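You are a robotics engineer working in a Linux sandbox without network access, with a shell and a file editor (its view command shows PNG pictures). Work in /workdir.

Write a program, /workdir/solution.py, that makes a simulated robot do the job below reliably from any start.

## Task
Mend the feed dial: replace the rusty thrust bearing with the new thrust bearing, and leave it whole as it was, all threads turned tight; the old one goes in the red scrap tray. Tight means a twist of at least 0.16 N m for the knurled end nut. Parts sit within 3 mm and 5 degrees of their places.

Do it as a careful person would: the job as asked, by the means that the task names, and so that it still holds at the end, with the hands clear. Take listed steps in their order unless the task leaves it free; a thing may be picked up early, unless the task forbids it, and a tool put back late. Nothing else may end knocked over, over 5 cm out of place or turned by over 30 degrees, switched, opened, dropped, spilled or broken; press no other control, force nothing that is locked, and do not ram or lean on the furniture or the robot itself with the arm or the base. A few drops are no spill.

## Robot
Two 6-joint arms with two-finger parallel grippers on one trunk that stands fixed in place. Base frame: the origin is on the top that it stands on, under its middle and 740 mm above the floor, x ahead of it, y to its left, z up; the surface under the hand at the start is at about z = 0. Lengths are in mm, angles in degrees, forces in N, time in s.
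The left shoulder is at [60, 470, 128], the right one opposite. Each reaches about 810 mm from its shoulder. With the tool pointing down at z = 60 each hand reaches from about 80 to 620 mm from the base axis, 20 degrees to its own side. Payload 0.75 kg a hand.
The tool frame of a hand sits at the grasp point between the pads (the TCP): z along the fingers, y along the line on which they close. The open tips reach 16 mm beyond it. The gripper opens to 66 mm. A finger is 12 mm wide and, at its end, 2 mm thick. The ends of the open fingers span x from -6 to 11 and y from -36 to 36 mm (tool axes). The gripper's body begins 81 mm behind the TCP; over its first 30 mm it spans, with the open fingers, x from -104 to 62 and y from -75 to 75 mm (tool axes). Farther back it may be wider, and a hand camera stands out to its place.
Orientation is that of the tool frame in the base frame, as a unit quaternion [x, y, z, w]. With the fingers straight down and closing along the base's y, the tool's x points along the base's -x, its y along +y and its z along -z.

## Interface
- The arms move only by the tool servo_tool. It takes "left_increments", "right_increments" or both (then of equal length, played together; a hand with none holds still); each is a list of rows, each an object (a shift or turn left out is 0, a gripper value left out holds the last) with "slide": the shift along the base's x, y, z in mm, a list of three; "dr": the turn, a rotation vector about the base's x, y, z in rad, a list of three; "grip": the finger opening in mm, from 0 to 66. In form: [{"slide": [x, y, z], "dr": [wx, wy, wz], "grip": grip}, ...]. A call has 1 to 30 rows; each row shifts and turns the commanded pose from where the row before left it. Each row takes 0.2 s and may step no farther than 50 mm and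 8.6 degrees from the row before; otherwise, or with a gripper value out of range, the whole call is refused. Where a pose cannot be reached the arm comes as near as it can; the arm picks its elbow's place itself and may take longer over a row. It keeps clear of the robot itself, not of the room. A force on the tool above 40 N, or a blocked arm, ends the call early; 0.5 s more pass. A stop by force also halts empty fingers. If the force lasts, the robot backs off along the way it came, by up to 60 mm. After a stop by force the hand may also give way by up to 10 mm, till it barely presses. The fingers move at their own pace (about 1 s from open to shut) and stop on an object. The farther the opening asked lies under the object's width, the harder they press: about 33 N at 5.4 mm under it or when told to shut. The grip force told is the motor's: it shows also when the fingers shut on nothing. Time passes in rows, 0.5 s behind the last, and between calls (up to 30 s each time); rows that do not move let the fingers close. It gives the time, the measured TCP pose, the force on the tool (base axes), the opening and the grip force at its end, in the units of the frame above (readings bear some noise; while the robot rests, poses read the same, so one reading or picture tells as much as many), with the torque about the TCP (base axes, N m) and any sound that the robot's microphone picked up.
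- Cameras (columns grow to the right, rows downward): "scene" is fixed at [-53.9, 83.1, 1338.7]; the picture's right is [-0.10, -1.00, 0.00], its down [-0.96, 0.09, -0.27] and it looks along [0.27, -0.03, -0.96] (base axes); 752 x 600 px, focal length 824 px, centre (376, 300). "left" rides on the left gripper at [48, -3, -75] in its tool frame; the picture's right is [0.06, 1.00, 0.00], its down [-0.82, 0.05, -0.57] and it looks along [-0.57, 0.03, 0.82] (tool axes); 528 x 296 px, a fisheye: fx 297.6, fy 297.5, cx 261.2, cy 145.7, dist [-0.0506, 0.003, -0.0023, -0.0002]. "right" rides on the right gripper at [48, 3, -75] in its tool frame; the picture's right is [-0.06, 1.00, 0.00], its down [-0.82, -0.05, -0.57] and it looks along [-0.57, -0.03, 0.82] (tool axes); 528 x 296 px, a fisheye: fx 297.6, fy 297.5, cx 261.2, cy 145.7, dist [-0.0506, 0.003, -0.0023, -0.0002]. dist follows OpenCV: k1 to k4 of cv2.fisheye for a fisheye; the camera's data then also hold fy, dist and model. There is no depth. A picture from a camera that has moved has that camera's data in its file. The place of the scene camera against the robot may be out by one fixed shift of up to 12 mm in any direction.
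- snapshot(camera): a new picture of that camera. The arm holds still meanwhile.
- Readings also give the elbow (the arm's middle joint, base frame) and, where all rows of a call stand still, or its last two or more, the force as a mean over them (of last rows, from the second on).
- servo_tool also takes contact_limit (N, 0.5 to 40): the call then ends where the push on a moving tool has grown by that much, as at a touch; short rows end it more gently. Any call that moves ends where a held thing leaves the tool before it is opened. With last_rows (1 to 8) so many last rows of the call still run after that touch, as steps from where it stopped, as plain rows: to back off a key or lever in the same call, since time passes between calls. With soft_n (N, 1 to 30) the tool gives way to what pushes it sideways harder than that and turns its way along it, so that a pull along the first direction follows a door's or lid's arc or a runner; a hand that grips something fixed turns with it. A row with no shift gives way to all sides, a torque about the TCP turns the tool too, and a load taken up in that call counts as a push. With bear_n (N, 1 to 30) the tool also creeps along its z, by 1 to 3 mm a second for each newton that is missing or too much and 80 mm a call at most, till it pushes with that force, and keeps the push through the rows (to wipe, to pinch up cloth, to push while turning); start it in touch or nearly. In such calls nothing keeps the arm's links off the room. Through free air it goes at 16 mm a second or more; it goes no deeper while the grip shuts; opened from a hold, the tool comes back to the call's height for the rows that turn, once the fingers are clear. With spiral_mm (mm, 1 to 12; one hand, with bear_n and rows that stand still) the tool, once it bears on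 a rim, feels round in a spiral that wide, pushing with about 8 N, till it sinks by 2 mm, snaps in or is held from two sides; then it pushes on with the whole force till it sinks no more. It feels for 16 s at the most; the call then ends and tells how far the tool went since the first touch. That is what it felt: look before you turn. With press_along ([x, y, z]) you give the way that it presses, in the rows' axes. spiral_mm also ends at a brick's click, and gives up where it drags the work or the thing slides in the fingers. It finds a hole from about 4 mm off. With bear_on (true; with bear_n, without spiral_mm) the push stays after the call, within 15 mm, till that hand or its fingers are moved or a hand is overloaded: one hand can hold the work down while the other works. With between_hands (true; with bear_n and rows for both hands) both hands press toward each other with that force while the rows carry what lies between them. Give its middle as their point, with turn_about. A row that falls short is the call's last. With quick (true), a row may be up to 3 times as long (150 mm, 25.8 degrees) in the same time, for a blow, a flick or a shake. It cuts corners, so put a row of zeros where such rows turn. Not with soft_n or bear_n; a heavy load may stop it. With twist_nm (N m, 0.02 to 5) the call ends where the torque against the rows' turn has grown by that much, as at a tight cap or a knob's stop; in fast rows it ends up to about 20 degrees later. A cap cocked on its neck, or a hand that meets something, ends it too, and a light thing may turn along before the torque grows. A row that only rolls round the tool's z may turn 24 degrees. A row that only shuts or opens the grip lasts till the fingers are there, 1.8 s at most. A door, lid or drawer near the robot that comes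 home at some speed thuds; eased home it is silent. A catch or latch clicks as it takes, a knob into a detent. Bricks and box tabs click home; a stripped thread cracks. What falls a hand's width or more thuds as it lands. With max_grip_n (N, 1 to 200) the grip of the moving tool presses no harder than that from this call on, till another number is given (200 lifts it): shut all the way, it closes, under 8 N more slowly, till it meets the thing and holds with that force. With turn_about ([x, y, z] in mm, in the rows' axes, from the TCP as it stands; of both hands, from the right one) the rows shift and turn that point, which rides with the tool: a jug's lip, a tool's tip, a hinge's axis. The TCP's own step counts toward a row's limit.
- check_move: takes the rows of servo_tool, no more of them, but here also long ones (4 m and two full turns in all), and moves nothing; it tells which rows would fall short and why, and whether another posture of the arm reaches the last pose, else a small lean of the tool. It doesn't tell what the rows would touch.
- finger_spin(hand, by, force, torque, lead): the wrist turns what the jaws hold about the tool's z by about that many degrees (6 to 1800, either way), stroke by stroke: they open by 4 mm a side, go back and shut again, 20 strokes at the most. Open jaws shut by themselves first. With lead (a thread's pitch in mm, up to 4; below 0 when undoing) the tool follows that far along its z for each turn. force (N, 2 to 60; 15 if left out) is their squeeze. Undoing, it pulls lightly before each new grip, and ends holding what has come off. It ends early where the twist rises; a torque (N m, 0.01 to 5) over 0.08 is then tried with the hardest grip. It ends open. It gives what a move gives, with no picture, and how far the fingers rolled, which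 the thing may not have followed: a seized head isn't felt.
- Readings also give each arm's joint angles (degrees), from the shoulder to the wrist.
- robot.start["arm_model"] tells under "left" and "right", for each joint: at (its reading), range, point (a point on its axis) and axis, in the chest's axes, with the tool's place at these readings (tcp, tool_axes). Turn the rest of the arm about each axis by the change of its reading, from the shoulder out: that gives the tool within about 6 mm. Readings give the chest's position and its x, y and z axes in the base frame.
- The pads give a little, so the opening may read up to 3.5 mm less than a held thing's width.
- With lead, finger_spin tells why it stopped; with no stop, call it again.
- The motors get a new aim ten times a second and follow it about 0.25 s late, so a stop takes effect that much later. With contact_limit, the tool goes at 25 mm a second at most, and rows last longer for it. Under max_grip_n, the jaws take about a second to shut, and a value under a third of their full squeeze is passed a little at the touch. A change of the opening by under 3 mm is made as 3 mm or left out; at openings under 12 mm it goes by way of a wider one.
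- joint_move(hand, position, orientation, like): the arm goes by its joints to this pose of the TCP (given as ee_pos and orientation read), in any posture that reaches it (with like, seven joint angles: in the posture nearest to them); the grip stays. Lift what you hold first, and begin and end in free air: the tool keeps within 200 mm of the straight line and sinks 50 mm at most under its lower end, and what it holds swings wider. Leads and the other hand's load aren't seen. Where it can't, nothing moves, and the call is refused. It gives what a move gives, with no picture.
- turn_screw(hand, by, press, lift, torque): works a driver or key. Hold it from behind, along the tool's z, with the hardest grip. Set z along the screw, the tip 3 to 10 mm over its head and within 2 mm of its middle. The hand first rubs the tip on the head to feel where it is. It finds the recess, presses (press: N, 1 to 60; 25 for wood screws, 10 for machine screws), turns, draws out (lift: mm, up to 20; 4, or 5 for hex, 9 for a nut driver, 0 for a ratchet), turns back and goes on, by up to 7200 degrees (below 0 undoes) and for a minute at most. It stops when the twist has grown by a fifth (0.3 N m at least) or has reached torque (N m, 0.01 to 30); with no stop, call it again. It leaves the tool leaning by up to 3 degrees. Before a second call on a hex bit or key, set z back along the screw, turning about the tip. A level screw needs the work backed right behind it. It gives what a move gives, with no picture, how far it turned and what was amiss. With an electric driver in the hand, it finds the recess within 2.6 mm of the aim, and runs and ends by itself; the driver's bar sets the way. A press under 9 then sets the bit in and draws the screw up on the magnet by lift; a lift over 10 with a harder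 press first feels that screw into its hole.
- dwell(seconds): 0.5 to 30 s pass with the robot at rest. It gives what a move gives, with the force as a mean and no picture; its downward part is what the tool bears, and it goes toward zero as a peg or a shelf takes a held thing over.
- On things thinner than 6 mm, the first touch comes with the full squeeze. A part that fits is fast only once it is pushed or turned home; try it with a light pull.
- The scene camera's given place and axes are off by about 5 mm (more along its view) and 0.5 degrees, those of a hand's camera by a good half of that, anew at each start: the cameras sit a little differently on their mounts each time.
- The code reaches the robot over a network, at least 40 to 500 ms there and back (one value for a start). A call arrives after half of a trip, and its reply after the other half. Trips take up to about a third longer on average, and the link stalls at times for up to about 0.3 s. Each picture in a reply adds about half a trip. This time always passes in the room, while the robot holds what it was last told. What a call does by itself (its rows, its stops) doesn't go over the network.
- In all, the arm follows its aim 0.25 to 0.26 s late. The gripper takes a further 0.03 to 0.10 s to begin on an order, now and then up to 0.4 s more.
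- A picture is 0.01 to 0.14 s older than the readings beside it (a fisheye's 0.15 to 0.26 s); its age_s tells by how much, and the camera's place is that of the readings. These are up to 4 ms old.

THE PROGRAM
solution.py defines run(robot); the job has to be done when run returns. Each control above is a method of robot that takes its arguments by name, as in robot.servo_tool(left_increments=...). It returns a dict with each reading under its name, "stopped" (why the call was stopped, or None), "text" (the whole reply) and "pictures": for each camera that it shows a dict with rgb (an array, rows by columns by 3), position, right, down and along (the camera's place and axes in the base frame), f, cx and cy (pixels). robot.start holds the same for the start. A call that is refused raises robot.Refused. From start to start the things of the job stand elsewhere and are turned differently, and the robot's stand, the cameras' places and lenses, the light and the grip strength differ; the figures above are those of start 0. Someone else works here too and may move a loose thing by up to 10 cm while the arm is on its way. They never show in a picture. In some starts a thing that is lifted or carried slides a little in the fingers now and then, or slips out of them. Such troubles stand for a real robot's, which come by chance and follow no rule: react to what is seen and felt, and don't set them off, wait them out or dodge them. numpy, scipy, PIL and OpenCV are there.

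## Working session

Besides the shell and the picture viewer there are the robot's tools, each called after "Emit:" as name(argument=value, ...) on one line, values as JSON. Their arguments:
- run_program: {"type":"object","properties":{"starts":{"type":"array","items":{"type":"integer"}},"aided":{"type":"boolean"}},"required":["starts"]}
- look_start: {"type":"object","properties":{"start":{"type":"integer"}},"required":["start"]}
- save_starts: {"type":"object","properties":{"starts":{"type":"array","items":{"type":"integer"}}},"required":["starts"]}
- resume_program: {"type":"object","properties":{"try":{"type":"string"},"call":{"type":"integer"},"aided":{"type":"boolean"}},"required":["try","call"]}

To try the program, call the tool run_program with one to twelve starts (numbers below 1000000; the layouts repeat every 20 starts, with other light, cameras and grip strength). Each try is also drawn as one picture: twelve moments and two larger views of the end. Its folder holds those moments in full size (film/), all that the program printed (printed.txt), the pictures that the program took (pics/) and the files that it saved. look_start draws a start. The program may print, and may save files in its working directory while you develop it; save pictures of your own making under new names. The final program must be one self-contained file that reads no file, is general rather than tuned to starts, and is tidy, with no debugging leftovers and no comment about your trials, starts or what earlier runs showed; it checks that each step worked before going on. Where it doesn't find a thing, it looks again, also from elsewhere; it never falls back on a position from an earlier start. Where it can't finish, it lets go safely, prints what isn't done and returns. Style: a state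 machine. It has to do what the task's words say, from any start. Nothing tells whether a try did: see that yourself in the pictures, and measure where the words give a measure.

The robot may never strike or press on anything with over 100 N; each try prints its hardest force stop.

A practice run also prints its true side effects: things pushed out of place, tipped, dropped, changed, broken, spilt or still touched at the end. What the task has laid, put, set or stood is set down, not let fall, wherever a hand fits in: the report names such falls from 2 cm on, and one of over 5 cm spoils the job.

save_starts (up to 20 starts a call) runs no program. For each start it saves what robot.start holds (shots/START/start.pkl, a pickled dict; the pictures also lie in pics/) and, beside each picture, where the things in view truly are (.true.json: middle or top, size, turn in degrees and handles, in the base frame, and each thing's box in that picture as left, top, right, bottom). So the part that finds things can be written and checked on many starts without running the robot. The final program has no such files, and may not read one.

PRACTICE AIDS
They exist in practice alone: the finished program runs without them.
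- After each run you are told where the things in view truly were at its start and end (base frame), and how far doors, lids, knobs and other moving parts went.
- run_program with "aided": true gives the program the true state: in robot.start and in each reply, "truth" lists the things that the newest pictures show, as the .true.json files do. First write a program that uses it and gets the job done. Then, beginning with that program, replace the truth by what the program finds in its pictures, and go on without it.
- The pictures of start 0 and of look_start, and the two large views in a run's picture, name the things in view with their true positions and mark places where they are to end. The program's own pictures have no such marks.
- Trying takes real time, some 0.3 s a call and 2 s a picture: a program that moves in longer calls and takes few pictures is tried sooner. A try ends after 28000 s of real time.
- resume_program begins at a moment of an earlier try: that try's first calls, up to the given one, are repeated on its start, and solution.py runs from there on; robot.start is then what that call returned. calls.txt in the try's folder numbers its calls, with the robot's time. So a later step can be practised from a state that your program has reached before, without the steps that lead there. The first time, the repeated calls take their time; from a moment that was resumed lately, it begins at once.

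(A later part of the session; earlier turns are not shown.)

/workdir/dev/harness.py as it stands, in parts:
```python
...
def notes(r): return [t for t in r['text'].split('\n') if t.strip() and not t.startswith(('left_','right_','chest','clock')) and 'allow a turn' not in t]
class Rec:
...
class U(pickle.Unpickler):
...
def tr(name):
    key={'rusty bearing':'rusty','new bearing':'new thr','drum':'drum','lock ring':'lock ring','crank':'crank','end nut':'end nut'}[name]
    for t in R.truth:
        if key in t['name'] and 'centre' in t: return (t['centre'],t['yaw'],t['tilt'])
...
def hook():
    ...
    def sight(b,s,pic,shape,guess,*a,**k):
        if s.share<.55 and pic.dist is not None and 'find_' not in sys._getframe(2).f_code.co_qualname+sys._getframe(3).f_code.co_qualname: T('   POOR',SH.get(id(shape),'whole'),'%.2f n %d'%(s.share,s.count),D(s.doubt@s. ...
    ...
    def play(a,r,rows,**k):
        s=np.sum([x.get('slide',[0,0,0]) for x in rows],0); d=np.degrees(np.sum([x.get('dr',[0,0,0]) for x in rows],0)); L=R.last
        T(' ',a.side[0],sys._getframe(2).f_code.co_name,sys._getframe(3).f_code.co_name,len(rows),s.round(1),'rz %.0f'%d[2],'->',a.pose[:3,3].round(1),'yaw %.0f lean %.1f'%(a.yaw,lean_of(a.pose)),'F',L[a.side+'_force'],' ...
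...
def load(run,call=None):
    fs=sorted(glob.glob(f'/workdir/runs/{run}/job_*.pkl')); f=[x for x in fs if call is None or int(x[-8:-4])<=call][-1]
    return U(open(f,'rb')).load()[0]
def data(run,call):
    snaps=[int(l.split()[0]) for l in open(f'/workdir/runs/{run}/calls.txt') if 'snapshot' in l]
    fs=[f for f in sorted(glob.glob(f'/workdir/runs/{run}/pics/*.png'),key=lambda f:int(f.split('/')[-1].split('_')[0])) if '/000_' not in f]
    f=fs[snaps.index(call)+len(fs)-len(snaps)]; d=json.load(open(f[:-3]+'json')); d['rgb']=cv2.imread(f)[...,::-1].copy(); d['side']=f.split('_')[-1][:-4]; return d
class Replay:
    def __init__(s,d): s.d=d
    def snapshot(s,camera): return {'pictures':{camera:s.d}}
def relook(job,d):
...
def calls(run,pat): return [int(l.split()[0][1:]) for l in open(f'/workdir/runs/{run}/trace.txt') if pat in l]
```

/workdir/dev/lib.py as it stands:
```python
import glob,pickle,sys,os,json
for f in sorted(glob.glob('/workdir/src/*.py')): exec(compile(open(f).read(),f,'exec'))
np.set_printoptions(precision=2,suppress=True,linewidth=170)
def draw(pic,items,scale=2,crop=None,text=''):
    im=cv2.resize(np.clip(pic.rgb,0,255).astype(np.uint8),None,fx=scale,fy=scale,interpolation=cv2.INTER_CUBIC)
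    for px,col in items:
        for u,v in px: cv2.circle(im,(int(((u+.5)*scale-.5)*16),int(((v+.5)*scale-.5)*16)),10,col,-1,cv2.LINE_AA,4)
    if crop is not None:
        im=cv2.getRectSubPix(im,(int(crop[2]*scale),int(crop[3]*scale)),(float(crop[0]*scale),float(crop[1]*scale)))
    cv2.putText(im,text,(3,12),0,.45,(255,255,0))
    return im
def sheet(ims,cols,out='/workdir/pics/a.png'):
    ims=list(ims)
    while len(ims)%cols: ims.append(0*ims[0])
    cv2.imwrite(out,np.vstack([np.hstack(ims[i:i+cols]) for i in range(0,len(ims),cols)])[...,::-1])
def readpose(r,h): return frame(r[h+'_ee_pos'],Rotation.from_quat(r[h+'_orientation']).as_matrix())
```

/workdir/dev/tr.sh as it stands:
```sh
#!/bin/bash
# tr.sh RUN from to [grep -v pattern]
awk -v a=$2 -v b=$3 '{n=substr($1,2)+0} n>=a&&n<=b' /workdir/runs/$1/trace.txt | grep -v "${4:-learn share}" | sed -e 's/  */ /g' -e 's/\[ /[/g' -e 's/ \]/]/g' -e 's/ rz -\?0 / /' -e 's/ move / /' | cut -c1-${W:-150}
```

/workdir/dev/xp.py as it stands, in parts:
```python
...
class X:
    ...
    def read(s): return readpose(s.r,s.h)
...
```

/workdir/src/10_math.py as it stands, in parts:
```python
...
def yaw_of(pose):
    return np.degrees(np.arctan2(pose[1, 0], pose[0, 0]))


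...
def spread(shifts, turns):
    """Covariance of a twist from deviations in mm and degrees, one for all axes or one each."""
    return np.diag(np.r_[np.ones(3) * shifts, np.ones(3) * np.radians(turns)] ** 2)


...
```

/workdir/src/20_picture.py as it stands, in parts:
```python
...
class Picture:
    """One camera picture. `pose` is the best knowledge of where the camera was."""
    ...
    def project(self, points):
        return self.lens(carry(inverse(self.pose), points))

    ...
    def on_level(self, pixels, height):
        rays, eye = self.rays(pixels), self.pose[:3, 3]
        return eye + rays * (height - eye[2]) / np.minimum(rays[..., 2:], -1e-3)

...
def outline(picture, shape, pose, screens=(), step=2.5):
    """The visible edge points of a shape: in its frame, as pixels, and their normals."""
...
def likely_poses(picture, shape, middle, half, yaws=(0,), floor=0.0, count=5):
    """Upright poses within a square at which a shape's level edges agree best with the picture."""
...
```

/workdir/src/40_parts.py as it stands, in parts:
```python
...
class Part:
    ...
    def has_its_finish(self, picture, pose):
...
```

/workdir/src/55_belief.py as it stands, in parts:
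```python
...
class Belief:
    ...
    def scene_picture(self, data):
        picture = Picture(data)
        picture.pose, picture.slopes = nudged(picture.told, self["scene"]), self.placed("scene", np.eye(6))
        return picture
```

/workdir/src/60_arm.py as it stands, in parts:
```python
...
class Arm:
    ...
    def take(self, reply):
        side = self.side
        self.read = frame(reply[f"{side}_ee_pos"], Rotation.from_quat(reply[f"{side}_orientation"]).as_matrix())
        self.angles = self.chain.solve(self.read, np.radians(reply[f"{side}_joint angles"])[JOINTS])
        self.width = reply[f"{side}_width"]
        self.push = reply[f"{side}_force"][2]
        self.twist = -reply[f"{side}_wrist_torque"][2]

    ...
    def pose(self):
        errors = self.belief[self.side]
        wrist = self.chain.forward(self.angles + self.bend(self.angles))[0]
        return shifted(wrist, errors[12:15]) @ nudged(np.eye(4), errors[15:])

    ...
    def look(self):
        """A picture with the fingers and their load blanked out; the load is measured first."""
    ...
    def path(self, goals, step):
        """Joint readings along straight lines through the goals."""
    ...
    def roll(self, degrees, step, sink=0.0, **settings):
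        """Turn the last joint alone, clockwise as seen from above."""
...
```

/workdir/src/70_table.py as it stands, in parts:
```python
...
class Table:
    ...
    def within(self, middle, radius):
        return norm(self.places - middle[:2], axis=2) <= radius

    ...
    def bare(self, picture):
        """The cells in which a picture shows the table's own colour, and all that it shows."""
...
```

```bash
cd /workdir; W=170 dev/tr.sh 015_start0 88 131 'learn share\|settle' | grep -v "travel\|POOR"; echo; W=170 dev/tr.sh 015_start17 78 100 'learn share\|settle' | grep -v "travel\|POOR";  W=170 dev/tr.sh 015_start18 130 153 'learn share\|settle' | grep -v "travel\|POOR"
```

```text
#88 r grip take_nut 1 [0 0 0] -> [368.7 -26.1 165.2] yaw -155 lean 0.7 F [-2.1, -3.9, -7.1] tw -0.02 w 35.2 
#89 r roll take_nut 13 [0. 0. 0.] rz -299 -> [368.3 -24.7 170.3] yaw -94 lean 0.6 F [7.7, 12.1, 3.3] tw -0.00 w 35.2 
#90 on dial end nut True z 139.1 yaw 0.0 ([370.0, -30.0, 150.0], -80.0, 0)
#95 r grip take_nut 1 [0 0 0] -> [369.7 -24.8 163.4] yaw -95 lean 0.2 F [-0.9, -0.1, 0.1] tw 0.02 w 26.2 
#96 r roll unscrew 20 [-0.1 -0. 1.] rz 299 -> [369.5 -24.8 164.8] yaw -155 lean 0.9 F [-0.9, 0.4, -0.8] tw 0.01 w 26.4 
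#97 r grip take_nut 1 [0 0 0] -> [370.2 -24.5 169.3] yaw -155 lean 0.7 F [11.6, 17.6, 5.6] tw 0.03 w 35.2 
#98 r roll take_nut 13 [0. 0. 0.] rz -299 -> [370.4 -24.8 174.2] yaw -94 lean 0.9 F [3.1, 4.7, 2.0] tw 0.05 w 35.2 
#99 on dial end nut True z 140.2 yaw -0.0 ([370.0, -30.0, 151.0], -140.0, 0)
#106 r grip take_nut 1 [0 0 0] -> [369.7 -25.2 165.8] yaw -94 lean 0.2 F [-11.2, -15.0, -0.3] tw 0.03 w 26.4 
#107 r roll unscrew 20 [-0.1 -0. 1.] rz 299 -> [369.3 -25.5 167.5] yaw -154 lean 0.5 F [-7.7, -11.0, -4.9] tw 0.02 w 26.4 
#108 r grip take_nut 1 [0 0 0] -> [369.5 -25.6 167.5] yaw -154 lean 0.5 F [-5.4, -6.7, -2.2] tw 0.05 w 35.2 
#109 r roll take_nut 13 [0. 0. 0.] rz -300 -> [370.1 -26.3 167.8] yaw -94 lean 0.1 F [-11.9, -18.6, -5.9] tw 0.04 w 35.2 
#110 on dial end nut True z 140.6 yaw -0.0 ([370.0, -30.0, 151.0], 161.0, 0)
#113 r grip take_nut 1 [0 0 0] -> [370.2 -24.6 161.7] yaw -95 lean 0.1 F [7.7, 11.0, 7.1] tw -0.00 w 26.2 
#114 r roll unscrew 20 [-0.1 -0. 1.] rz 299 -> [369.7 -24.9 163.3] yaw -155 lean 0.7 F [-0.7, -1.5, -0.3] tw -0.01 w 26.2 
#115 r grip take_nut 1 [0 0 0] -> [369.6 -25. 163.3] yaw -155 lean 0.7 F [-8.0, -11.6, -5.7] tw -0.01 w 35.2 
#116 r roll take_nut 13 [0. 0. 0.] rz -300 -> [367.3 -24.9 160.7] yaw -94 lean 0.8 F [-10.0, -14.5, -7.2] tw 0.01 w 35.2 
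#117 on dial end nut True z 141.5 yaw -0.0 ([370.0, -30.0, 151.0], 100.0, 0)
#124 r grip take_nut 1 [0 0 0] -> [370.3 -24.2 163.] yaw -94 lean 0.2 F [16.3, 25.7, 6.4] tw 0.03 w 26.4 
#125 r roll unscrew 20 [-0.1 -0. 1.] rz 299 -> [369.8 -26.2 168.4] yaw -155 lean 0.3 F [-0.7, -1.6, -3.7] tw 0.02 w 26.2 
#126 r creep 1 [0.6 1. -5.7] -> [369. -25.6 171.3] yaw -155 lean 0.4 F [-9.2, -15.4, -5.6] tw -0.03 w 26.2 
#127 r creep 2 [0.9 -0.6 4.] -> [369.5 -25.4 175.1] yaw -155 lean 0.5 F [-13.1, -20.2, -8.9] tw -0.02 w 26.2 
#128 r creep 1 [-0.4 -2. 12.] -> [369.4 -24.9 175.1] yaw -155 lean 0.4 F [9.8, 14.6, 2.2] tw 0.07 w 26.2 
#129 r creep 1 [0.4 -1.3 2.4] -> [370.2 -25.6 176.4] yaw -155 lean 0.5 F [15.5, 23.9, 6.3] tw 0.04 w 26.2 
#130 r grip seize 1 [0 0 0] -> [370.2 -25.6 176.1] yaw -155 lean 0.5 F [16.4, 25.0, 6.9] tw 0.01 w 26.2 
#131 r creep 2 [0.7 1.1 -4.3] -> [369.9 -27.9 181.2] yaw -155 lean 0.3 F [-9.5, -13.0, -8.3] tw 0.01 w 26.2 
#131 ==== PARK end nut t 210.3

#78 r roll unscrew 20 [0. -0.1 1.] rz 299 -> [369. -132.8 163.6] yaw -162 lean 0.6 F [-3.3, -2.7, -4.9] tw 0.05 w 26.2 
#79 r grip take_nut 1 [0 0 0] -> [368.9 -132.9 163.6] yaw -162 lean 0.5 F [-3.6, -3.1, -4.1] tw 0.04 w 35.2 
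#80 r roll take_nut 13 [0. 0. 0.] rz -300 -> [369.7 -134.1 165.2] yaw -102 lean 0.3 F [-4.3, -5.0, -1.5] tw -0.02 w 35.2 
#81 on dial end nut True z 140.1 yaw -0.0 ([370.0, -130.0, 150.0], -88.0, 0)
#86 r grip take_nut 1 [0 0 0] -> [368.3 -133.9 164.2] yaw -102 lean 0.1 F [-0.3, 1.0, -2.7] tw 0.04 w 26.5 
#87 r roll unscrew 20 [0. -0.1 1.] rz 299 -> [367.9 -133.4 165.2] yaw -162 lean 0.5 F [7.6, 8.4, -0.8] tw 0.09 w 26.2 
#88 r grip take_nut 1 [0 0 0] -> [366.6 -136. 165.3] yaw -162 lean 0.7 F [5.0, 4.5, -3.1] tw 0.04 w 35.2 
#89 r roll take_nut 13 [0. 0. 0.] rz -299 -> [367.4 -136.1 165.5] yaw -102 lean 0.4 F [-2.9, -3.0, -5.5] tw 0.02 w 35.2 
#90 on dial end nut True z 141.1 yaw -0.0 ([370.0, -130.0, 151.0], -151.0, 0)
#94 r grip take_nut 1 [0 0 0] -> [368.4 -133.2 164.2] yaw -102 lean 0.3 F [8.6, 9.5, 0.0] tw 0.03 w 26.5 
#95 r roll unscrew 20 [-0. -0.1 1.] rz 299 -> [368.1 -133.6 165.7] yaw -163 lean 0.5 F [7.1, 6.4, -1.8] tw 0.01 w 26.5 
#96 r creep 1 [0.6 0.6 6.6] -> [367.4 -134.7 170.9] yaw -162 lean 0.2 F [-1.2, -2.2, -7.0] tw 0.08 w 26.5 
#97 r creep 1 [1.4 1.8 -6.6] -> [367.4 -134.2 173.1] yaw -162 lean 0.2 F [-9.8, -10.7, -6.8] tw 0.08 w 26.5 
#98 r creep 1 [0.7 0.6 1.6] -> [369.2 -132.6 174.] yaw -162 lean 0.2 F [-10.4, -10.5, -6.7] tw 0.01 w 26.5 
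#99 r grip seize 1 [0 0 0] -> [369.2 -132.6 174.] yaw -162 lean 0.2 F [-10.7, -10.9, -7.2] tw 0.01 w 26.5 
#100 r creep 2 [-0. -0. 5.5] -> [369.2 -132.7 179.7] yaw -162 lean 0.2 F [-10.9, -11.8, -6.1] tw 0.01 w 26.5 
#100 ==== PARK end nut t 157.8
#130 r grip take_nut 1 [0 0 0] -> [368.5 -29.7 165.5] yaw -155 lean 0.7 F [6.9, 9.7, 5.8] tw -0.00 w 35.6 
#131 r roll take_nut 13 [0. 0. 0.] rz -300 -> [369.6 -30.8 173.9] yaw -94 lean 0.9 F [-8.0, -11.2, -6.1] tw -0.03 w 35.6 
#132 on dial end nut True z 140.0 yaw -0.0 ([370.0, -30.0, 149.0], -23.0, 0)
#135 r grip take_nut 1 [0 0 0] -> [368.9 -29.5 161.3] yaw -95 lean 0.4 F [-10.8, -16.5, -0.4] tw 0.05 w 26.4 
#136 r roll unscrew 20 [0. -0. 1.] rz 300 -> [369.7 -29.4 162.2] yaw -155 lean 1.6 F [-9.8, -14.0, -4.6] tw 0.07 w 26.4 
#137 r grip take_nut 1 [0 0 0] -> [369.9 -29.3 161.5] yaw -155 lean 1.6 F [8.1, 11.3, 5.9] tw 0.01 w 35.3 
#138 r roll take_nut 13 [0. 0. 0.] rz -300 -> [369.3 -29.4 158.4] yaw -95 lean 1.0 F [-2.7, -3.5, -2.1] tw -0.03 w 35.3 
#139 on dial end nut True z 140.7 yaw -0.0 ([370.0, -30.0, 150.0], -83.0, 0)
#142 r grip take_nut 1 [0 0 0] -> [368.7 -29.4 164.] yaw -95 lean 0.2 F [16.7, 23.4, 5.5] tw -0.05 w 26.4 
#143 r roll unscrew 20 [-0. -0.1 1.] rz 300 -> [369.6 -29.6 165.7] yaw -155 lean 0.9 F [-6.6, -8.6, -16.0] tw 0.04 w 26.4 
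#144 r grip take_nut 1 [0 0 0] -> [369.8 -29.5 164.2] yaw -155 lean 0.9 F [9.7, 12.7, 4.8] tw -0.00 w 35.3 
#145 r roll take_nut 13 [0. 0. 0.] rz -299 -> [368. -30.9 171.6] yaw -94 lean 0.9 F [-5.2, -7.1, -6.8] tw 0.01 w 35.3 
#146 on dial end nut True z 142.3 yaw -0.0 ([370.0, -30.0, 151.0], -141.0, 0)
#148 r grip take_nut 1 [0 0 0] -> [369. -30.2 164.2] yaw -94 lean 0.2 F [-7.1, -9.1, -0.4] tw -0.03 w 26.4 
#149 r roll unscrew 20 [0. -0. 1.] rz 300 -> [369.2 -29.5 165.2] yaw -155 lean 1.1 F [-5.8, -8.4, -2.9] tw 0.02 w 26.4 
#150 r creep 1 [-0. -0.1 4.] -> [369.4 -29.1 168.3] yaw -155 lean 1.1 F [-12.3, -19.3, -7.6] tw 0.01 w 26.4 
#151 r creep 2 [-0.3 -0.4 4.] -> [368.9 -29.1 173.5] yaw -155 lean 1.1 F [-12.6, -18.7, -7.4] tw 0.03 w 26.4 
#152 r grip seize 1 [0 0 0] -> [369. -29. 173.5] yaw -155 lean 1.1 F [-4.2, -5.9, -1.4] tw 0.01 w 26.4 
#153 r creep 2 [-0. -0.1 4.4] -> [369. -29.3 177.3] yaw -155 lean 1.1 F [-12.5, -17.8, -7.9] tw 0.01 w 26.4 
#153 ==== PARK end nut t 279.3
```

```bash
cd /workdir; sed -n 88,94p runs/015_start15/calls.txt | cut -c1-420; ls runs/015_start15 | head -20; W=170 dev/tr.sh 015_start15 89 99;  W=170 dev/tr.sh 015_start15 102 108; W=170 dev/tr.sh 015_start15 128 136
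```

```text
88 155.5 s servo_tool
89 155.6 s snapshot
90 156.7 s servo_tool
91 157.7 s servo_tool
92 162.3 s servo_tool
93 164.2 s servo_tool
94 167.3 s servo_tool
calls.txt
film
film.png
job_0000.pkl
job_0014.pkl
job_0017.pkl
job_0113.pkl
job_0114.pkl
job_0156.pkl
job_0157.pkl
job_0205.pkl
job_0207.pkl
job_0210.pkl
job_0213.pkl
job_0216.pkl
job_0218.pkl
job_0221.pkl
job_0224.pkl
job_0227.pkl
job_0229.pkl
#89 on dial end nut True z 140.7 yaw -0.0 ([320.0, 20.0, 151.0], 74.0, 0)
#90 l settle 2 [-1.7 -2. -21.5] -> [319.3 20.9 162.3] yaw 150 lean 0.1 F [-0.5, -1.3, 5.4] tw -0.03 w 35.5 
#91 l grip take_nut 1 [0 0 0] -> [318.9 20.3 161.3] yaw 150 lean 0.1 F [-3.8, 6.1, 1.8] tw -0.02 w 26.5 
#92 l roll unscrew 20 [-0. 0. 1.] rz 300 -> [318.5 14.8 159.2] yaw 89 lean 0.9 F [-3.3, 6.3, -8.9] tw 0.09 w 25.7 
#93 l grip take_nut 1 [0 0 0] -> [318.8 14.7 159.2] yaw 90 lean 0.9 F [4.6, -7.5, 2.9] tw -0.00 w 35.9 
#94 l roll take_nut 13 [0. 0. 0.] rz -300 -> [319. 19.6 158.6] yaw 151 lean 0.5 F [-4.0, 8.2, -3.2] tw -0.00 w 35.9 
#95 on dial end nut True z 140.4 yaw 0.0 ([320.0, 20.0, 151.0], 135.0, 0)
#96 l settle 2 [0.3 1.4 15.5] -> [318.5 19.8 162.1] yaw 150 lean 0.3 F [9.2, -16.5, 1.8] tw -0.05 w 35.9 
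#97 l settle 2 [1.8 1.2 1.1] rz 1 -> [320.2 20.6 164.5] yaw 151 lean 0.4 F [10.2, -19.5, 5.4] tw -0.00 w 35.9 
#98 l grip take_nut 1 [0 0 0] -> [319.3 20.3 164.7] yaw 151 lean 0.4 F [0.3, -0.2, -0.2] tw 0.02 w 26.1 
#99 l roll unscrew 20 [-0.1 0. 1.] rz 299 -> [319. 21. 171.4] yaw 90 lean 1.1 F [-4.2, 7.3, -6.5] tw 0.03 w 26.1 
#102 on dial end nut True z 140.2 yaw -0.0 ([320.0, 20.0, 151.0], 76.0, 0)
#103 l settle 2 [-0.1 -1.6 -21.6] -> [320.5 21.1 161.1] yaw 150 lean 0.1 F [0.0, -0.1, 4.3] tw -0.02 w 35.5 
#104 l settle 2 [-0.5 -0.7 4.3] -> [320.5 21.2 159.8] yaw 150 lean 0.2 F [-6.3, 11.2, -4.9] tw 0.04 w 35.5 
#105 l settle 2 [-1.3 0.5 14.5] -> [320.5 21.1 162.5] yaw 151 lean 0.3 F [2.0, -1.8, -4.3] tw 0.02 w 35.5 
#106 l settle 2 [-1.6 -0.2 -2.1] -> [319.2 20.5 162.1] yaw 151 lean 0.3 F [11.1, -20.6, 4.3] tw -0.01 w 35.5 
#107 l grip take_nut 1 [0 0 0] -> [319.1 20.4 162.3] yaw 151 lean 0.2 F [12.3, -20.9, 4.5] tw 0.03 w 26.1 
#108 note stopped in row 7 (left hand): the held thing left the tool; the commanded pose is now the measured one ['stopped in row 7 (left hand): the held thing left the t
#108 l roll unscrew 20 [-0.1 0. 1.] rz 299 -> [337.2 32.9 162.8] yaw -119 lean 0.3 F [4.2, -6.0, 3.0] tw -0.06 w 0.0 
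#128 on dial end nut True z 140.8 yaw 0.0 ([320.0, 20.0, 151.0], 41.0, 0)
#129 l settle 2 [1.8 -0.2 7.5] -> [320. 19.2 152.9] yaw 150 lean 1.5 F [9.0, -17.7, 2.7] tw -0.00 w 34.7 
#130 l settle 2 [-0.3 1.2 8.9] -> [320.2 20.9 158.7] yaw 150 lean 0.6 F [10.9, -19.6, 4.0] tw -0.04 w 34.7 
#131 l settle 2 [0.3 -1.6 6.8] -> [320.7 20. 162.] yaw 150 lean 0.2 F [0.8, -2.2, -5.2] tw 0.05 w 34.7 
#132 l settle 2 [-1.6 1.8 -1.1] -> [319.5 21.6 164.5] yaw 150 lean 0.3 F [10.7, -19.4, 4.2] tw 0.01 w 34.7 
#133 l settle 2 [0.7 -1.9 -9.8] -> [319.5 21.7 167.2] yaw 150 lean 0.3 F [-7.9, 14.6, -5.0] tw -0.02 w 34.7 
#134 l settle 2 [0.1 -0.9 -2.7] -> [319.8 21.4 164.7] yaw 150 lean 0.2 F [-7.0, 13.0, -2.5] tw -0.02 w 34.7 
#135 l grip take_nut 1 [0 0 0] -> [319.2 20.7 164.7] yaw 150 lean 0.2 F [-7.0, 10.6, -0.1] tw 0.05 w 26.5 
#136 l roll unscrew 20 [-0. 0. 1.] rz 300 -> [318.9 20.8 165.] yaw 89 lean 0.7 F [-6.3, 11.2, -0.8] tw 0.02 w 26.5 
```

```bash
cd /workdir; cat > dev/exp.py <<'EOF'
import harness
from harness import *
def begin(robot,run,call,at):
    harness.R=R=Rec(robot,at); hook()
    job=load(run,call)
    for a in job.bench.arms: a.take(robot.start)
    return job,R
def show(R,arm,name):
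    p=arm.look(); print('  truth',tr(name),'hand',arm.pose[:3,3],'w',arm.width); return p
EOF
cat > solution.py <<'EOF'
import sys; sys.path.insert(0,'/workdir/dev')
from exp import *
def run(robot):
    job,R=begin(robot,'015_start15',17,107)
    arm=job.worker; arm.aim=arm.read[:3,2]
    show(R,arm,'end nut')
    for k in range(4):
        z=arm.pose[2,3]
        ok=arm.roll(-75,15,bear_n=3,press_along=[0,0,1],twist_nm=0.2)
        print(ok,notes(R.last),R.last['clock'],R.last['left_force'],arm.yaw); show(R,arm,'end nut')
        if arm.aim is None: arm.aim=arm.read[:3,2]
        if arm.pose[2,3]>185: break
EOF
```

```text
(no output)
```

Emit:
resume_program(try="015_start15", call=107, aided=true)

```text
start 15: the program ran to its end; ended at 190 s after 9 calls; force stops 0; side effects: dial nut is still touched; picture: runs/016_start15/film.png
truly, at the start (base frame, mm): new thrust bearing middle [269.0, 108.0, 6.0], turned 29.0 degrees; graduated drum middle [320.0, 20.0, 93.0], turned -90.0 degrees; black lock ring middle [320.0, 20.0, 110.0], turned -90.0 degrees; ball crank middle [320.0, 14.0, 143.0], turned -90.0 degrees; knurled end nut middle [320.0, 20.0, 144.0], turned -90.0 degrees; red scrap tray top [395.0, 181.0, 4.0], turned 69.0 degrees; red scrap tray middle [395.0, 181.0, 13.0], turned -111.0 degrees; blue twist drill middle [250.0, 441.0, 30.0], turned -90.0 degrees; feed dial leaflet middle [585.0, -29.0, 133.0], turned -89.0 degrees; bronze reducing sleeve middle [388.0, 441.0, 30.0], turned -90.0 degrees; red bar stop middle [259.0, 497.0, 30.0], turned -90.0 degrees; bronze reducing sleeve middle [388.0, 497.0, 30.0], turned -90.0 degrees; tooling board middle [305.0, 525.0, 15.0], turned -90.0 degrees
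truly, at the end (base frame, mm): new thrust bearing middle [269.0, 108.0, 6.0], turned 29.0 degrees; graduated drum middle [320.0, 20.0, 93.0], turned -90.0 degrees; black lock ring middle [320.0, 20.0, 110.0], turned -90.0 degrees; ball crank middle [320.0, 14.0, 143.0], turned -90.0 degrees; knurled end nut middle [325.0, 16.0, 176.0], turned -146.0 degrees; red scrap tray top [395.0, 181.0, 4.0], turned 69.0 degrees; red scrap tray middle [395.0, 181.0, 13.0], turned -111.0 degrees; feed dial leaflet middle [585.0, -29.0, 133.0], turned -89.0 degrees
  truth ([320.0, 20.0, 151.0], 76.0, 0) hand [319.53  20.76 163.71] w 26.1
False ['stopped in row 2 (left hand): the torque grew by the amount asked; the commanded pose is now the measured one'] 185.5 [5.6, -8.4, 2.6] 152.39806481522265
  truth ([320.0, 20.0, 151.0], 68.0, 0) hand [321.41  20.02 163.87] w 26.9
False ['stopped in row 3 (left hand): the torque grew by the amount asked; the commanded pose is now the measured one'] 186.7 [7.4, -13.5, 7.3] 164.56661344089116
  truth ([320.0, 20.0, 151.0], 65.0, 0) hand [324.6   19.7  164.12] w 26.1
True [] 188.4 [-7.1, 12.1, -5.3] -120.96317789437495
  truth ([321.0, 17.0, 164.0], 139.0, 1) hand [322.94  21.66 176.67] w 26.1
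True [] 190.1 [-10.0, 18.3, -6.8] -46.43959740682739
  truth ([325.0, 16.0, 176.0], -146.0, 1) hand [320.8   19.4  188.91] w 26.1
```

```bash
cd /workdir; cat > dev/t5.py <<'EOF'
from harness import *
import harness
run='015_start9'; job=load(run,17); b=job.bench
d=data(run,20); p=b.belief.scene_picture(d)
part=b.new; bare=b.table.bare(p); items=[]
for guess in likely_poses(p, part.shape, Table.MIDDLE, 380, (0,), count=12):
    around = b.table.within(guess[:3, 3], part.span + 30) & ~b.table.within(guess[:3, 3], part.span + 8)
    s=b.belief.sight(p,part.shape,guess,spread((3,3,.2),(.2,.2,.01)))
    print(guess[:2,3],(bare[0]&around).sum(),(bare[1]&around).sum(),'%.2f'%s.share,s.count,part.has_its_finish(p,s.pose))
    items.append((outline(p,part.shape,s.pose)[1],(255,0,255)))
b.table.add(p)
items.append((p.project(np.c_[b.table.places[b.table.free],np.zeros(b.table.free.sum())])[::3],(0,255,0)))
sheet([draw(p,items,1.6)],1)
EOF
cd dev && python t5.py
```

```text
[293. -84.] 24 307 0.93 59 True
[440.  -19.5] 118 308 0.82 57 False
[ 579.5 -174. ] 287 306 0.83 54 False
[615.5   7.5] 312 312 0.62 52 False
[549.5  36. ] 302 308 0.47 54 False
[ 590. -180.] 283 304 0.83 54 True
[516.5 138. ] 294 306 0.58 54 True
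[ 570.5 -207. ] 217 307 0.50 54 False
[335.   16.5] 95 304 0.49 59 True
[396.5 -76.5] 135 312 0.50 57 True
[663.5  37.5] 281 304 0.38 52 True
[89.  16.5] 14 304 0.50 60 False
```

View /workdir/pics/a.png

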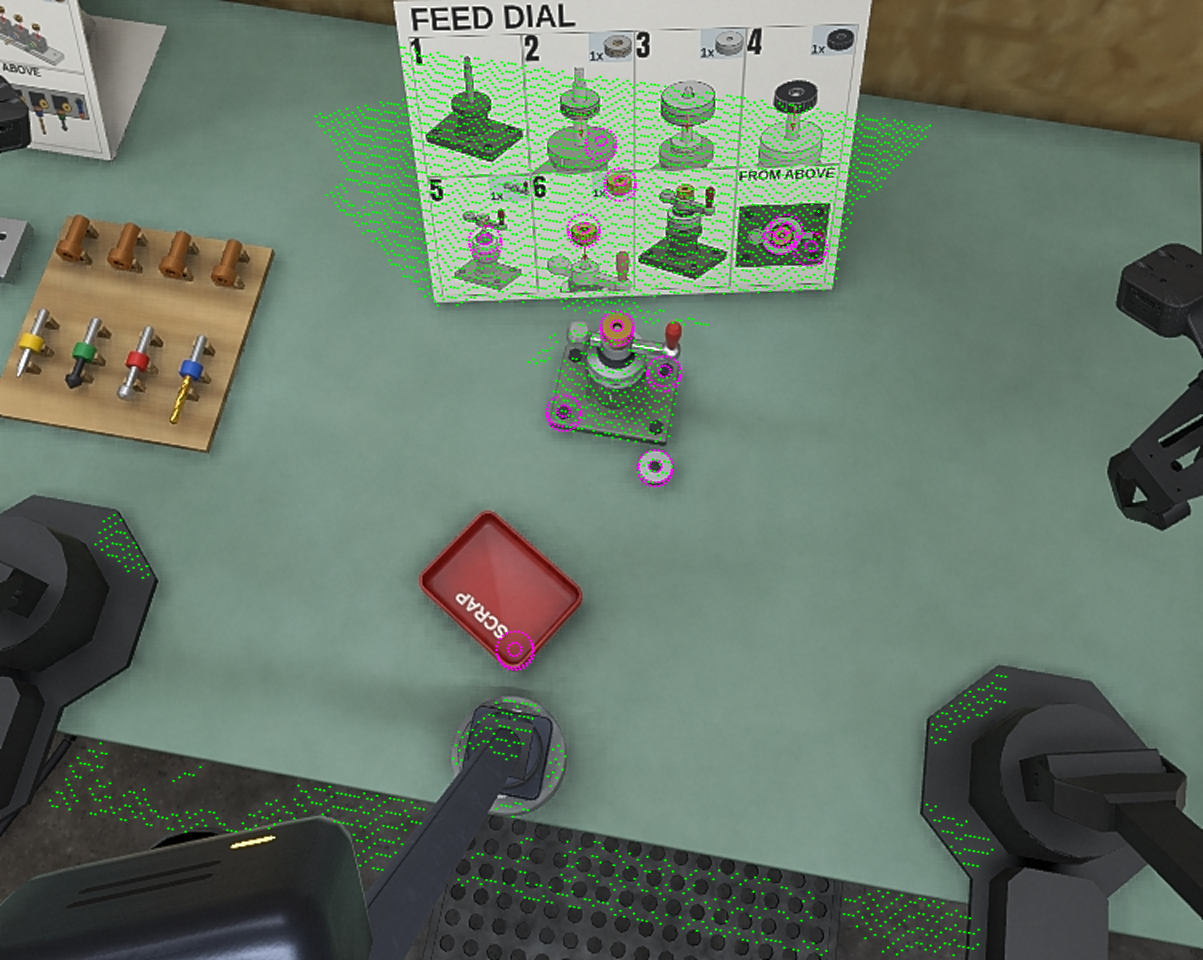

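```bash
cd /workdir; cat > dev/t6.py <<'EOF'
from lib import *
ims=[]
for s in range(20):
    st=pickle.load(open(f'/workdir/shots/{s}/start.pkl','rb')); p=Picture(st['pictures']['scene'])
    t=Table(); t.add(p)
    im=p.rgb.copy(); ys,xs=np.mgrid[:600,:752]; w=p.on_level(np.dstack([xs,ys]),0)
    c=np.rint((w[...,:2]-t.places[0,0])/4).astype(int); ok=np.all((c>=0)&(c<len(t.free)),2); c[~ok]=0
    m=t.free[c[...,1],c[...,0]]&ok; im[m&((xs+ys)%8<3)]=(255,0,255)
    im=cv2.resize(im.astype(np.uint8),(376,300),interpolation=cv2.INTER_AREA); cv2.putText(im,str(s),(3,16),0,.6,(255,255,0),2); ims.append(im)
sheet(ims,5)
EOF
cd dev && python t6.py
```

```text
(no output)
```

View /workdir/pics/a.png

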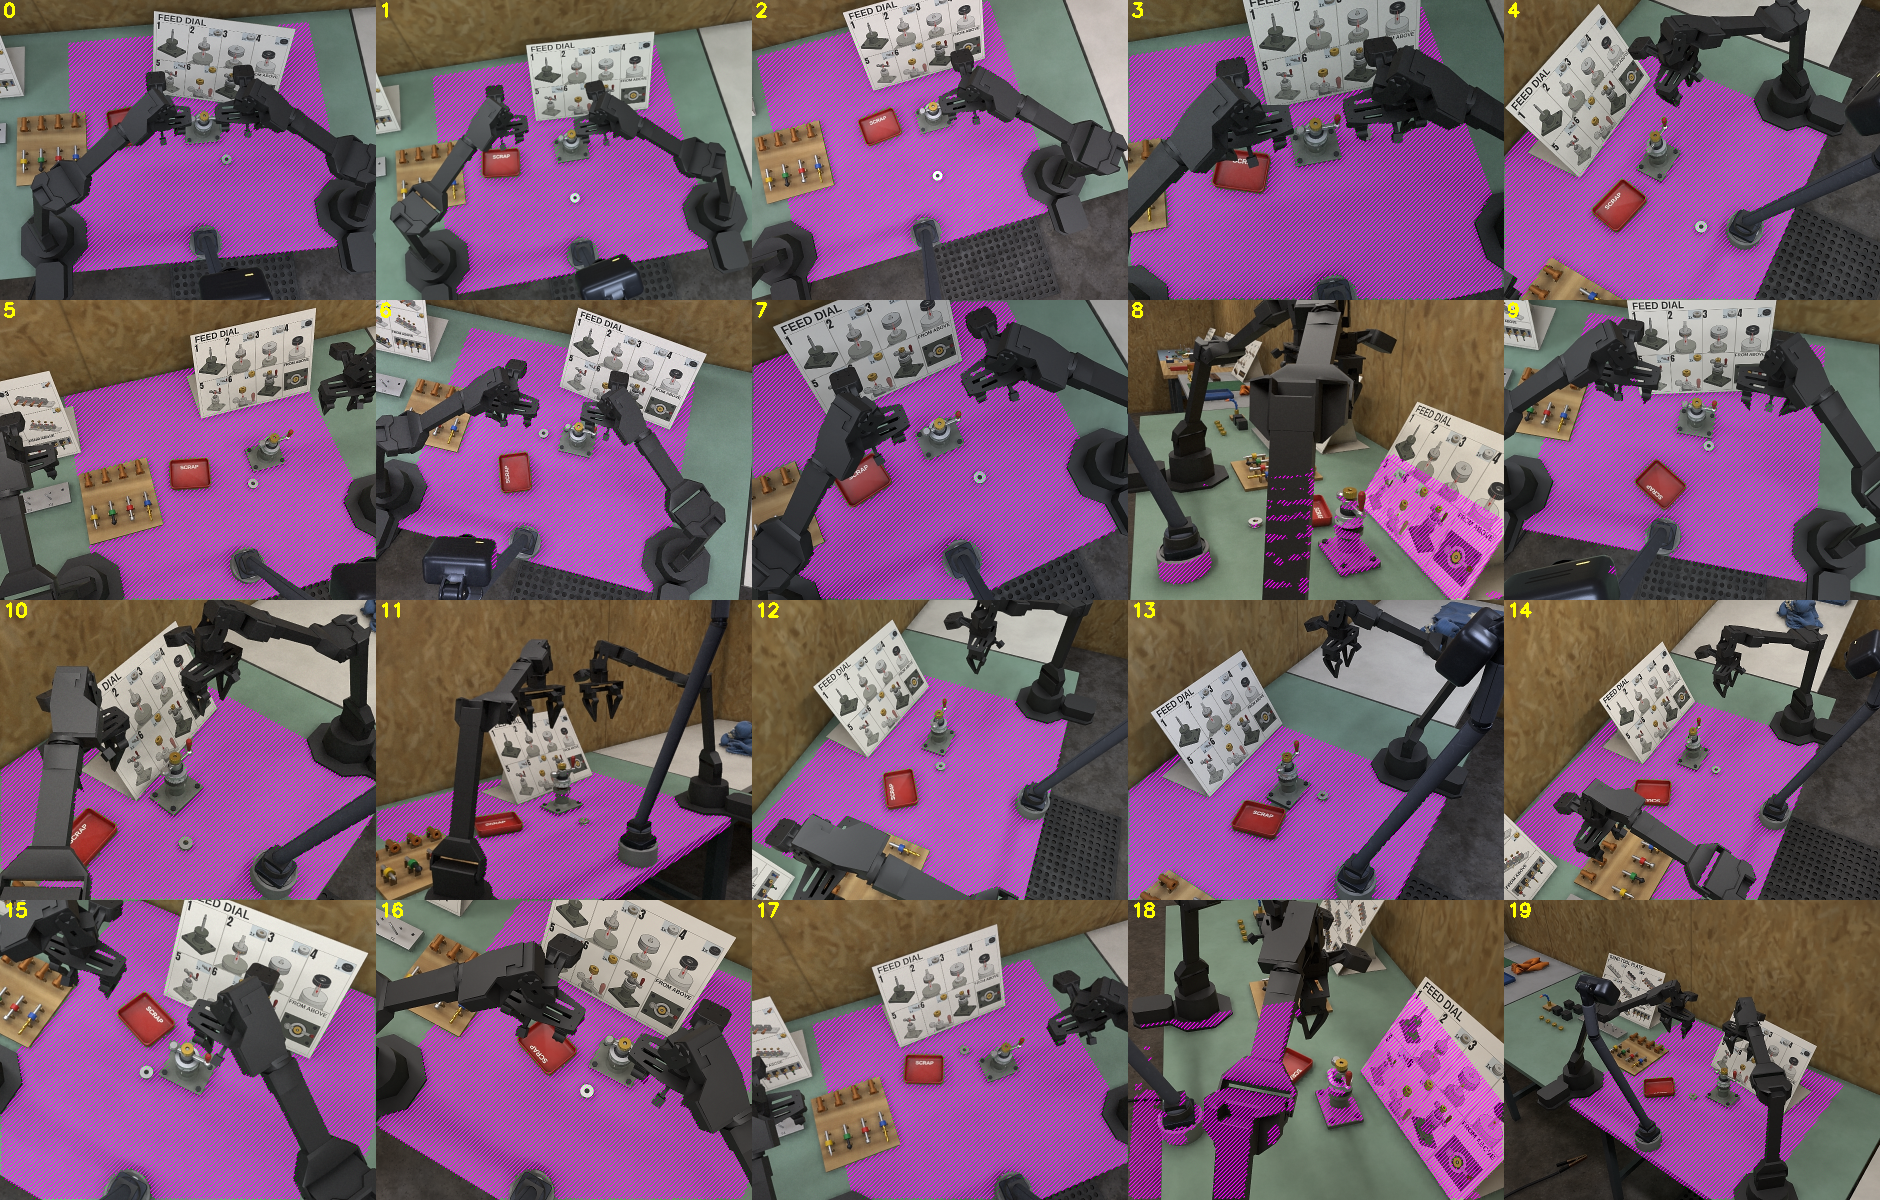

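```bash
cd /workdir; cat > dev/t7.py <<'EOF'
from harness import *
ims=[]
for run in ('015_start18','015_start17','015_start0'):
    c=calls(run,'==== SCRAP')[0]
    snaps=[int(l.split()[0]) for l in open(f'/workdir/runs/{run}/calls.txt') if 'snapshot' in l]
    for s in [s for s in snaps if s>c][:2]:
        ims.append(draw(Picture(data(run,s)),[],1.4,text=f'{run} {s}'))
    print(load(run,c).bench.tray[:2,3],yaw_of(load(run,c).bench.tray))
sheet(ims,2)
for s in (18,17,0):
    print([(t['name'],t.get('centre'),t.get('top'),t.get('size'),t.get('yaw')) for f in glob.glob(f'/workdir/shots/{s}/pics/*scene.true.json') for t in json.load(open(f)) if 'tray' in t['name']])
EOF
(cd dev && python t7.py); W=170 dev/tr.sh 015_start17 388 402
cat > solution.py <<'EOF'
import sys; sys.path.insert(0,'/workdir/dev')
from exp import *
def run(robot):
    job,R=begin(robot,'015_start17',401,399)
    arm=job.worker; print(arm.load.name,(arm.pose@arm.load.in_hand)[:3,3],arm.push,R.last['clock'])
    for k in range(2):
        ok=arm.play([{}]*3,bear_n=5,spiral_mm=3)
        print(ok,notes(R.last),R.last['clock'],R.last['right_force'],(arm.pose@arm.load.in_hand)[:3,3]); show(R,arm,'drum')
EOF
```

```text
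[263.01 121.99] 36.65610885620117
[441.69 109.72] 68.19859313964844
[402.77 238.36] 6.581944942474365
#388 r settle 2 [-0.6 0.7 -4.3] -> [370.5 -128.5 175.9] yaw 45 lean 0.8 F [-8.8, -9.6, -5.3] tw -0.04 w 53.6 
#389 r settle 2 [0.3 -0.6 -1.6] -> [370.5 -128.4 175.7] yaw 45 lean 0.9 F [-2.2, -0.8, 0.3] tw -0.03 w 53.6 
#390 r settle 2 [0.3 -0.7 -1.5] -> [370.2 -129.1 172.5] yaw 45 lean 0.2 F [-8.3, -8.3, -4.8] tw 0.02 w 53.6 
#391 r settle 2 [0.5 -0.3 11.6] -> [371.9 -130.4 173.2] yaw 45 lean 0.2 F [-2.5, -1.7, -8.0] tw 0.04 w 53.6 
#392 r settle 2 [-2.1 -0.5 -2.1] -> [372.1 -130. 173.2] yaw 45 lean 0.3 F [9.7, 9.0, 1.3] tw -0.04 w 53.6 
#393 r settle 2 [-1. 0.6 0.5] -> [371.6 -128.3 173.4] yaw 45 lean 0.6 F [13.3, 13.3, 1.0] tw -0.01 w 53.6 
#394 r creep 2 [-0.7 -0.9 -4.] -> [370.7 -128.4 168.7] yaw 45 lean 0.7 F [13.8, 14.9, 2.0] tw 0.01 w 53.6 
#395 r creep 2 [0.2 -0.8 -4.] -> [369.7 -129.8 165.7] yaw 45 lean 0.5 F [14.1, 14.8, 1.6] tw -0.01 w 53.6 
#396 r creep 2 [1.7 1. -14.5] -> [369.1 -129.7 163.] yaw 45 lean 0.5 F [4.6, 4.6, 3.5] tw -0.02 w 53.6 
#397 r creep 2 [2.6 -0.2 -4.] -> [370.7 -128.5 160.6] yaw 45 lean 0.7 F [0.3, 0.6, 1.9] tw -0.00 w 53.6 
#398 r creep 1 [0.2 -0.8 -1.7] -> [372.7 -129.8 159.2] yaw 45 lean 0.5 F [1.5, 1.0, 3.4] tw -0.03 w 53.6 
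#399 r creep 2 [-2.2 1.1 -4.] -> [372.2 -130.1 155.8] yaw 45 lean 0.4 F [1.8, 1.0, 3.9] tw -0.09 w 53.6 
#400 r creep 2 [-1.1 0.7 -4.] -> [372.2 -130.1 155.7] yaw 45 lean 0.9 F [6.2, 5.9, 14.3] tw -0.02 w 53.6 
#401 r creep 3 [-0.7 0.6 -10.1] -> [372.1 -130. 155.7] yaw 45 lean 1.5 F [2.2, 0.0, 23.6] tw -0.12 w 53.6 
#401 !!!! Setback('the drum does not go down the spindle')
#401 ==== RECOVER drum t 528.7
#402 r creep 5 [-0.6 -0.5 33.2] -> [368.4 -130.5 164.2] yaw 45 lean 0.6 F [-6.5, -6.4, -7.8] tw 0.06 w 53.6 Traceback (most recent call last):
  File "/workdir/dev/t7.py", line 11, in <module>
    print([(t['name'],t.get('centre'),t.get('top'),t.get('size'),t.get('yaw')) for f in glob.glob(f'/workdir/shots/{s}/pics/*scene.true.json') for t in json.load(open(f)) if 'tray' in t['name']])
                                                                                                                                                                                        ~^^^^^^^^
TypeError: string indices must be integers, not 'str'
```

View /workdir/pics/a.png

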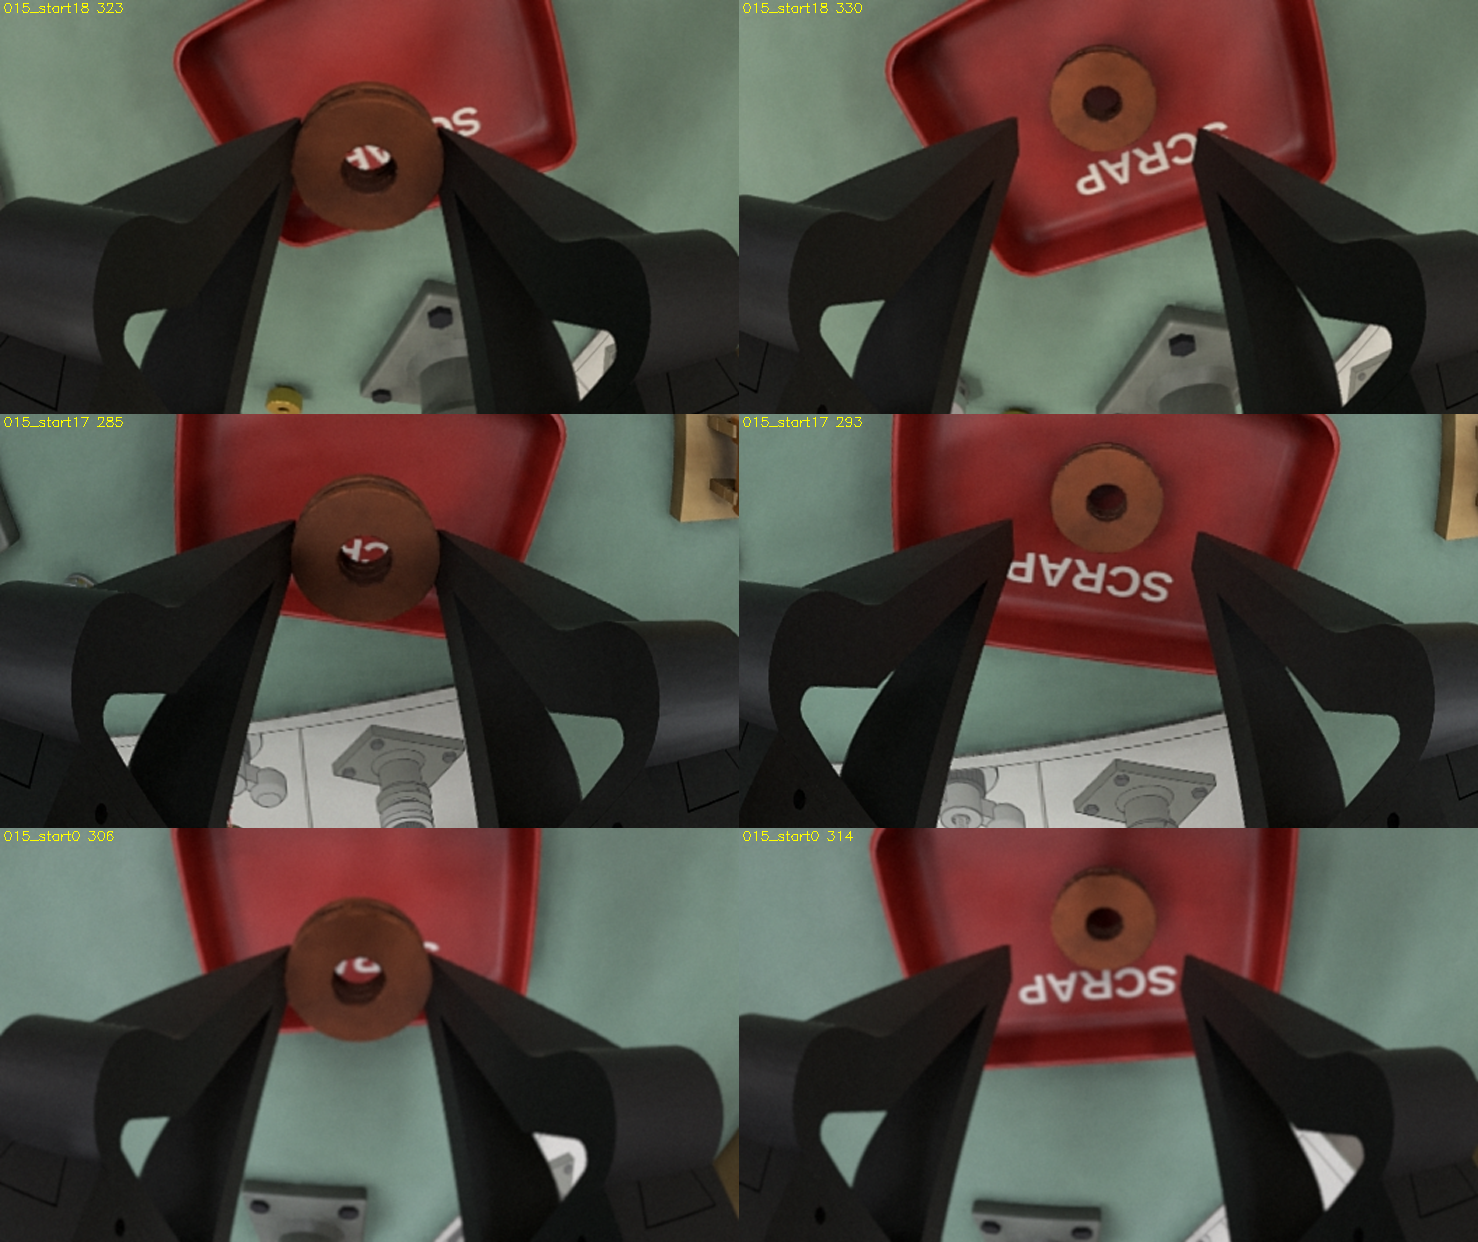

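Emit:
resume_program(try="015_start17", call=400, aided=true)

```text
start 17: the program ran to its end; ended at 558 s after 4 calls; force stops 0; side effects: dial drum is still touched; picture: runs/017_start17/film.png
truly, at the start (base frame, mm): new thrust bearing middle [463.0, -43.0, 6.0], turned -151.0 degrees; graduated drum middle [370.0, -130.0, 93.0], turned -90.0 degrees; black lock ring middle [370.0, -130.0, 110.0], turned -90.0 degrees; ball crank middle [370.0, -136.0, 143.0], turned -90.0 degrees; knurled end nut middle [370.0, -130.0, 144.0], turned -90.0 degrees; rusty thrust bearing middle [370.0, -130.0, 76.0], turned -90.0 degrees; red scrap tray top [442.0, 112.0, 4.0], turned 68.0 degrees; yellow center drill middle [310.0, 459.0, 30.0], turned -90.0 degrees; green countersink middle [309.0, 403.0, 30.0], turned -90.0 degrees; red bar stop middle [309.0, 347.0, 30.0], turned -90.0 degrees; bronze reducing sleeve middle [438.0, 459.0, 30.0], turned -90.0 degrees; bronze reducing sleeve middle [438.0, 403.0, 30.0], turned -90.0 degrees; tooling board middle [355.0, 375.0, 15.0], turned -90.0 degrees; bronze reducing sleeve middle [438.0, 347.0, 30.0], turned -90.0 degrees; blue twist drill middle [300.0, 291.0, 30.0], turned -90.0 degrees; bronze reducing sleeve middle [438.0, 291.0, 30.0], turned -90.0 degrees
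truly, at the end (base frame, mm): new thrust bearing middle [370.0, -130.0, 76.0], turned 89.0 degrees; graduated drum middle [370.0, -130.0, 93.0], turned -90.0 degrees; black lock ring middle [229.0, -138.0, 6.0], turned -50.0 degrees; ball crank middle [345.0, -314.0, 27.0], turned -150.0 degrees; knurled end nut middle [267.0, -214.0, 9.0], turned 70.0 degrees; rusty thrust bearing middle [438.0, 114.0, 10.0], turned -15.0 degrees; red scrap tray top [442.0, 112.0, 4.0], turned 68.0 degrees; red scrap tray middle [442.0, 112.0, 13.0], turned -112.0 degrees; feed dial leaflet middle [662.0, -40.0, 133.0], turned -86.0 degrees; green countersink middle [309.0, 403.0, 30.0], turned -90.0 degrees; yellow center drill middle [310.0, 459.0, 30.0], turned -90.0 degrees; red bar stop middle [309.0, 347.0, 30.0], turned -90.0 degrees; blue twist drill middle [300.0, 291.0, 30.0], turned -90.0 degrees; tooling board middle [355.0, 375.0, 15.0], turned -90.0 degrees; bronze reducing sleeve middle [438.0, 459.0, 30.0], turned -90.0 degrees; bronze reducing sleeve middle [438.0, 403.0, 30.0], turned -90.0 degrees
drum [ 370.25 -132.02  133.76] 14.1 527.4
False ['the right tool went since the first touch: [-1.5, 0.8, -50.8]', 'stopped in row 3 (right hand): it sank and bears again, or is held from two sides; the commanded pose is now the measured one'] 540.2 [-0.6, -0.2, 0.9] [ 367.93 -131.18   83.36]
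  truth ([370.0, -130.0, 93.0], -90.0, 1) hand [ 370.   -129.76  105.14] w 53.6
True ['the right tool went since the first touch: [-0.2, -0.1, -0.3]'] 557.9 [12.5, 15.0, 5.8] [ 367.83 -131.51   83.29]
  truth ([370.0, -130.0, 93.0], -90.0, 1) hand [ 370.19 -129.98  105.17] w 53.6
```

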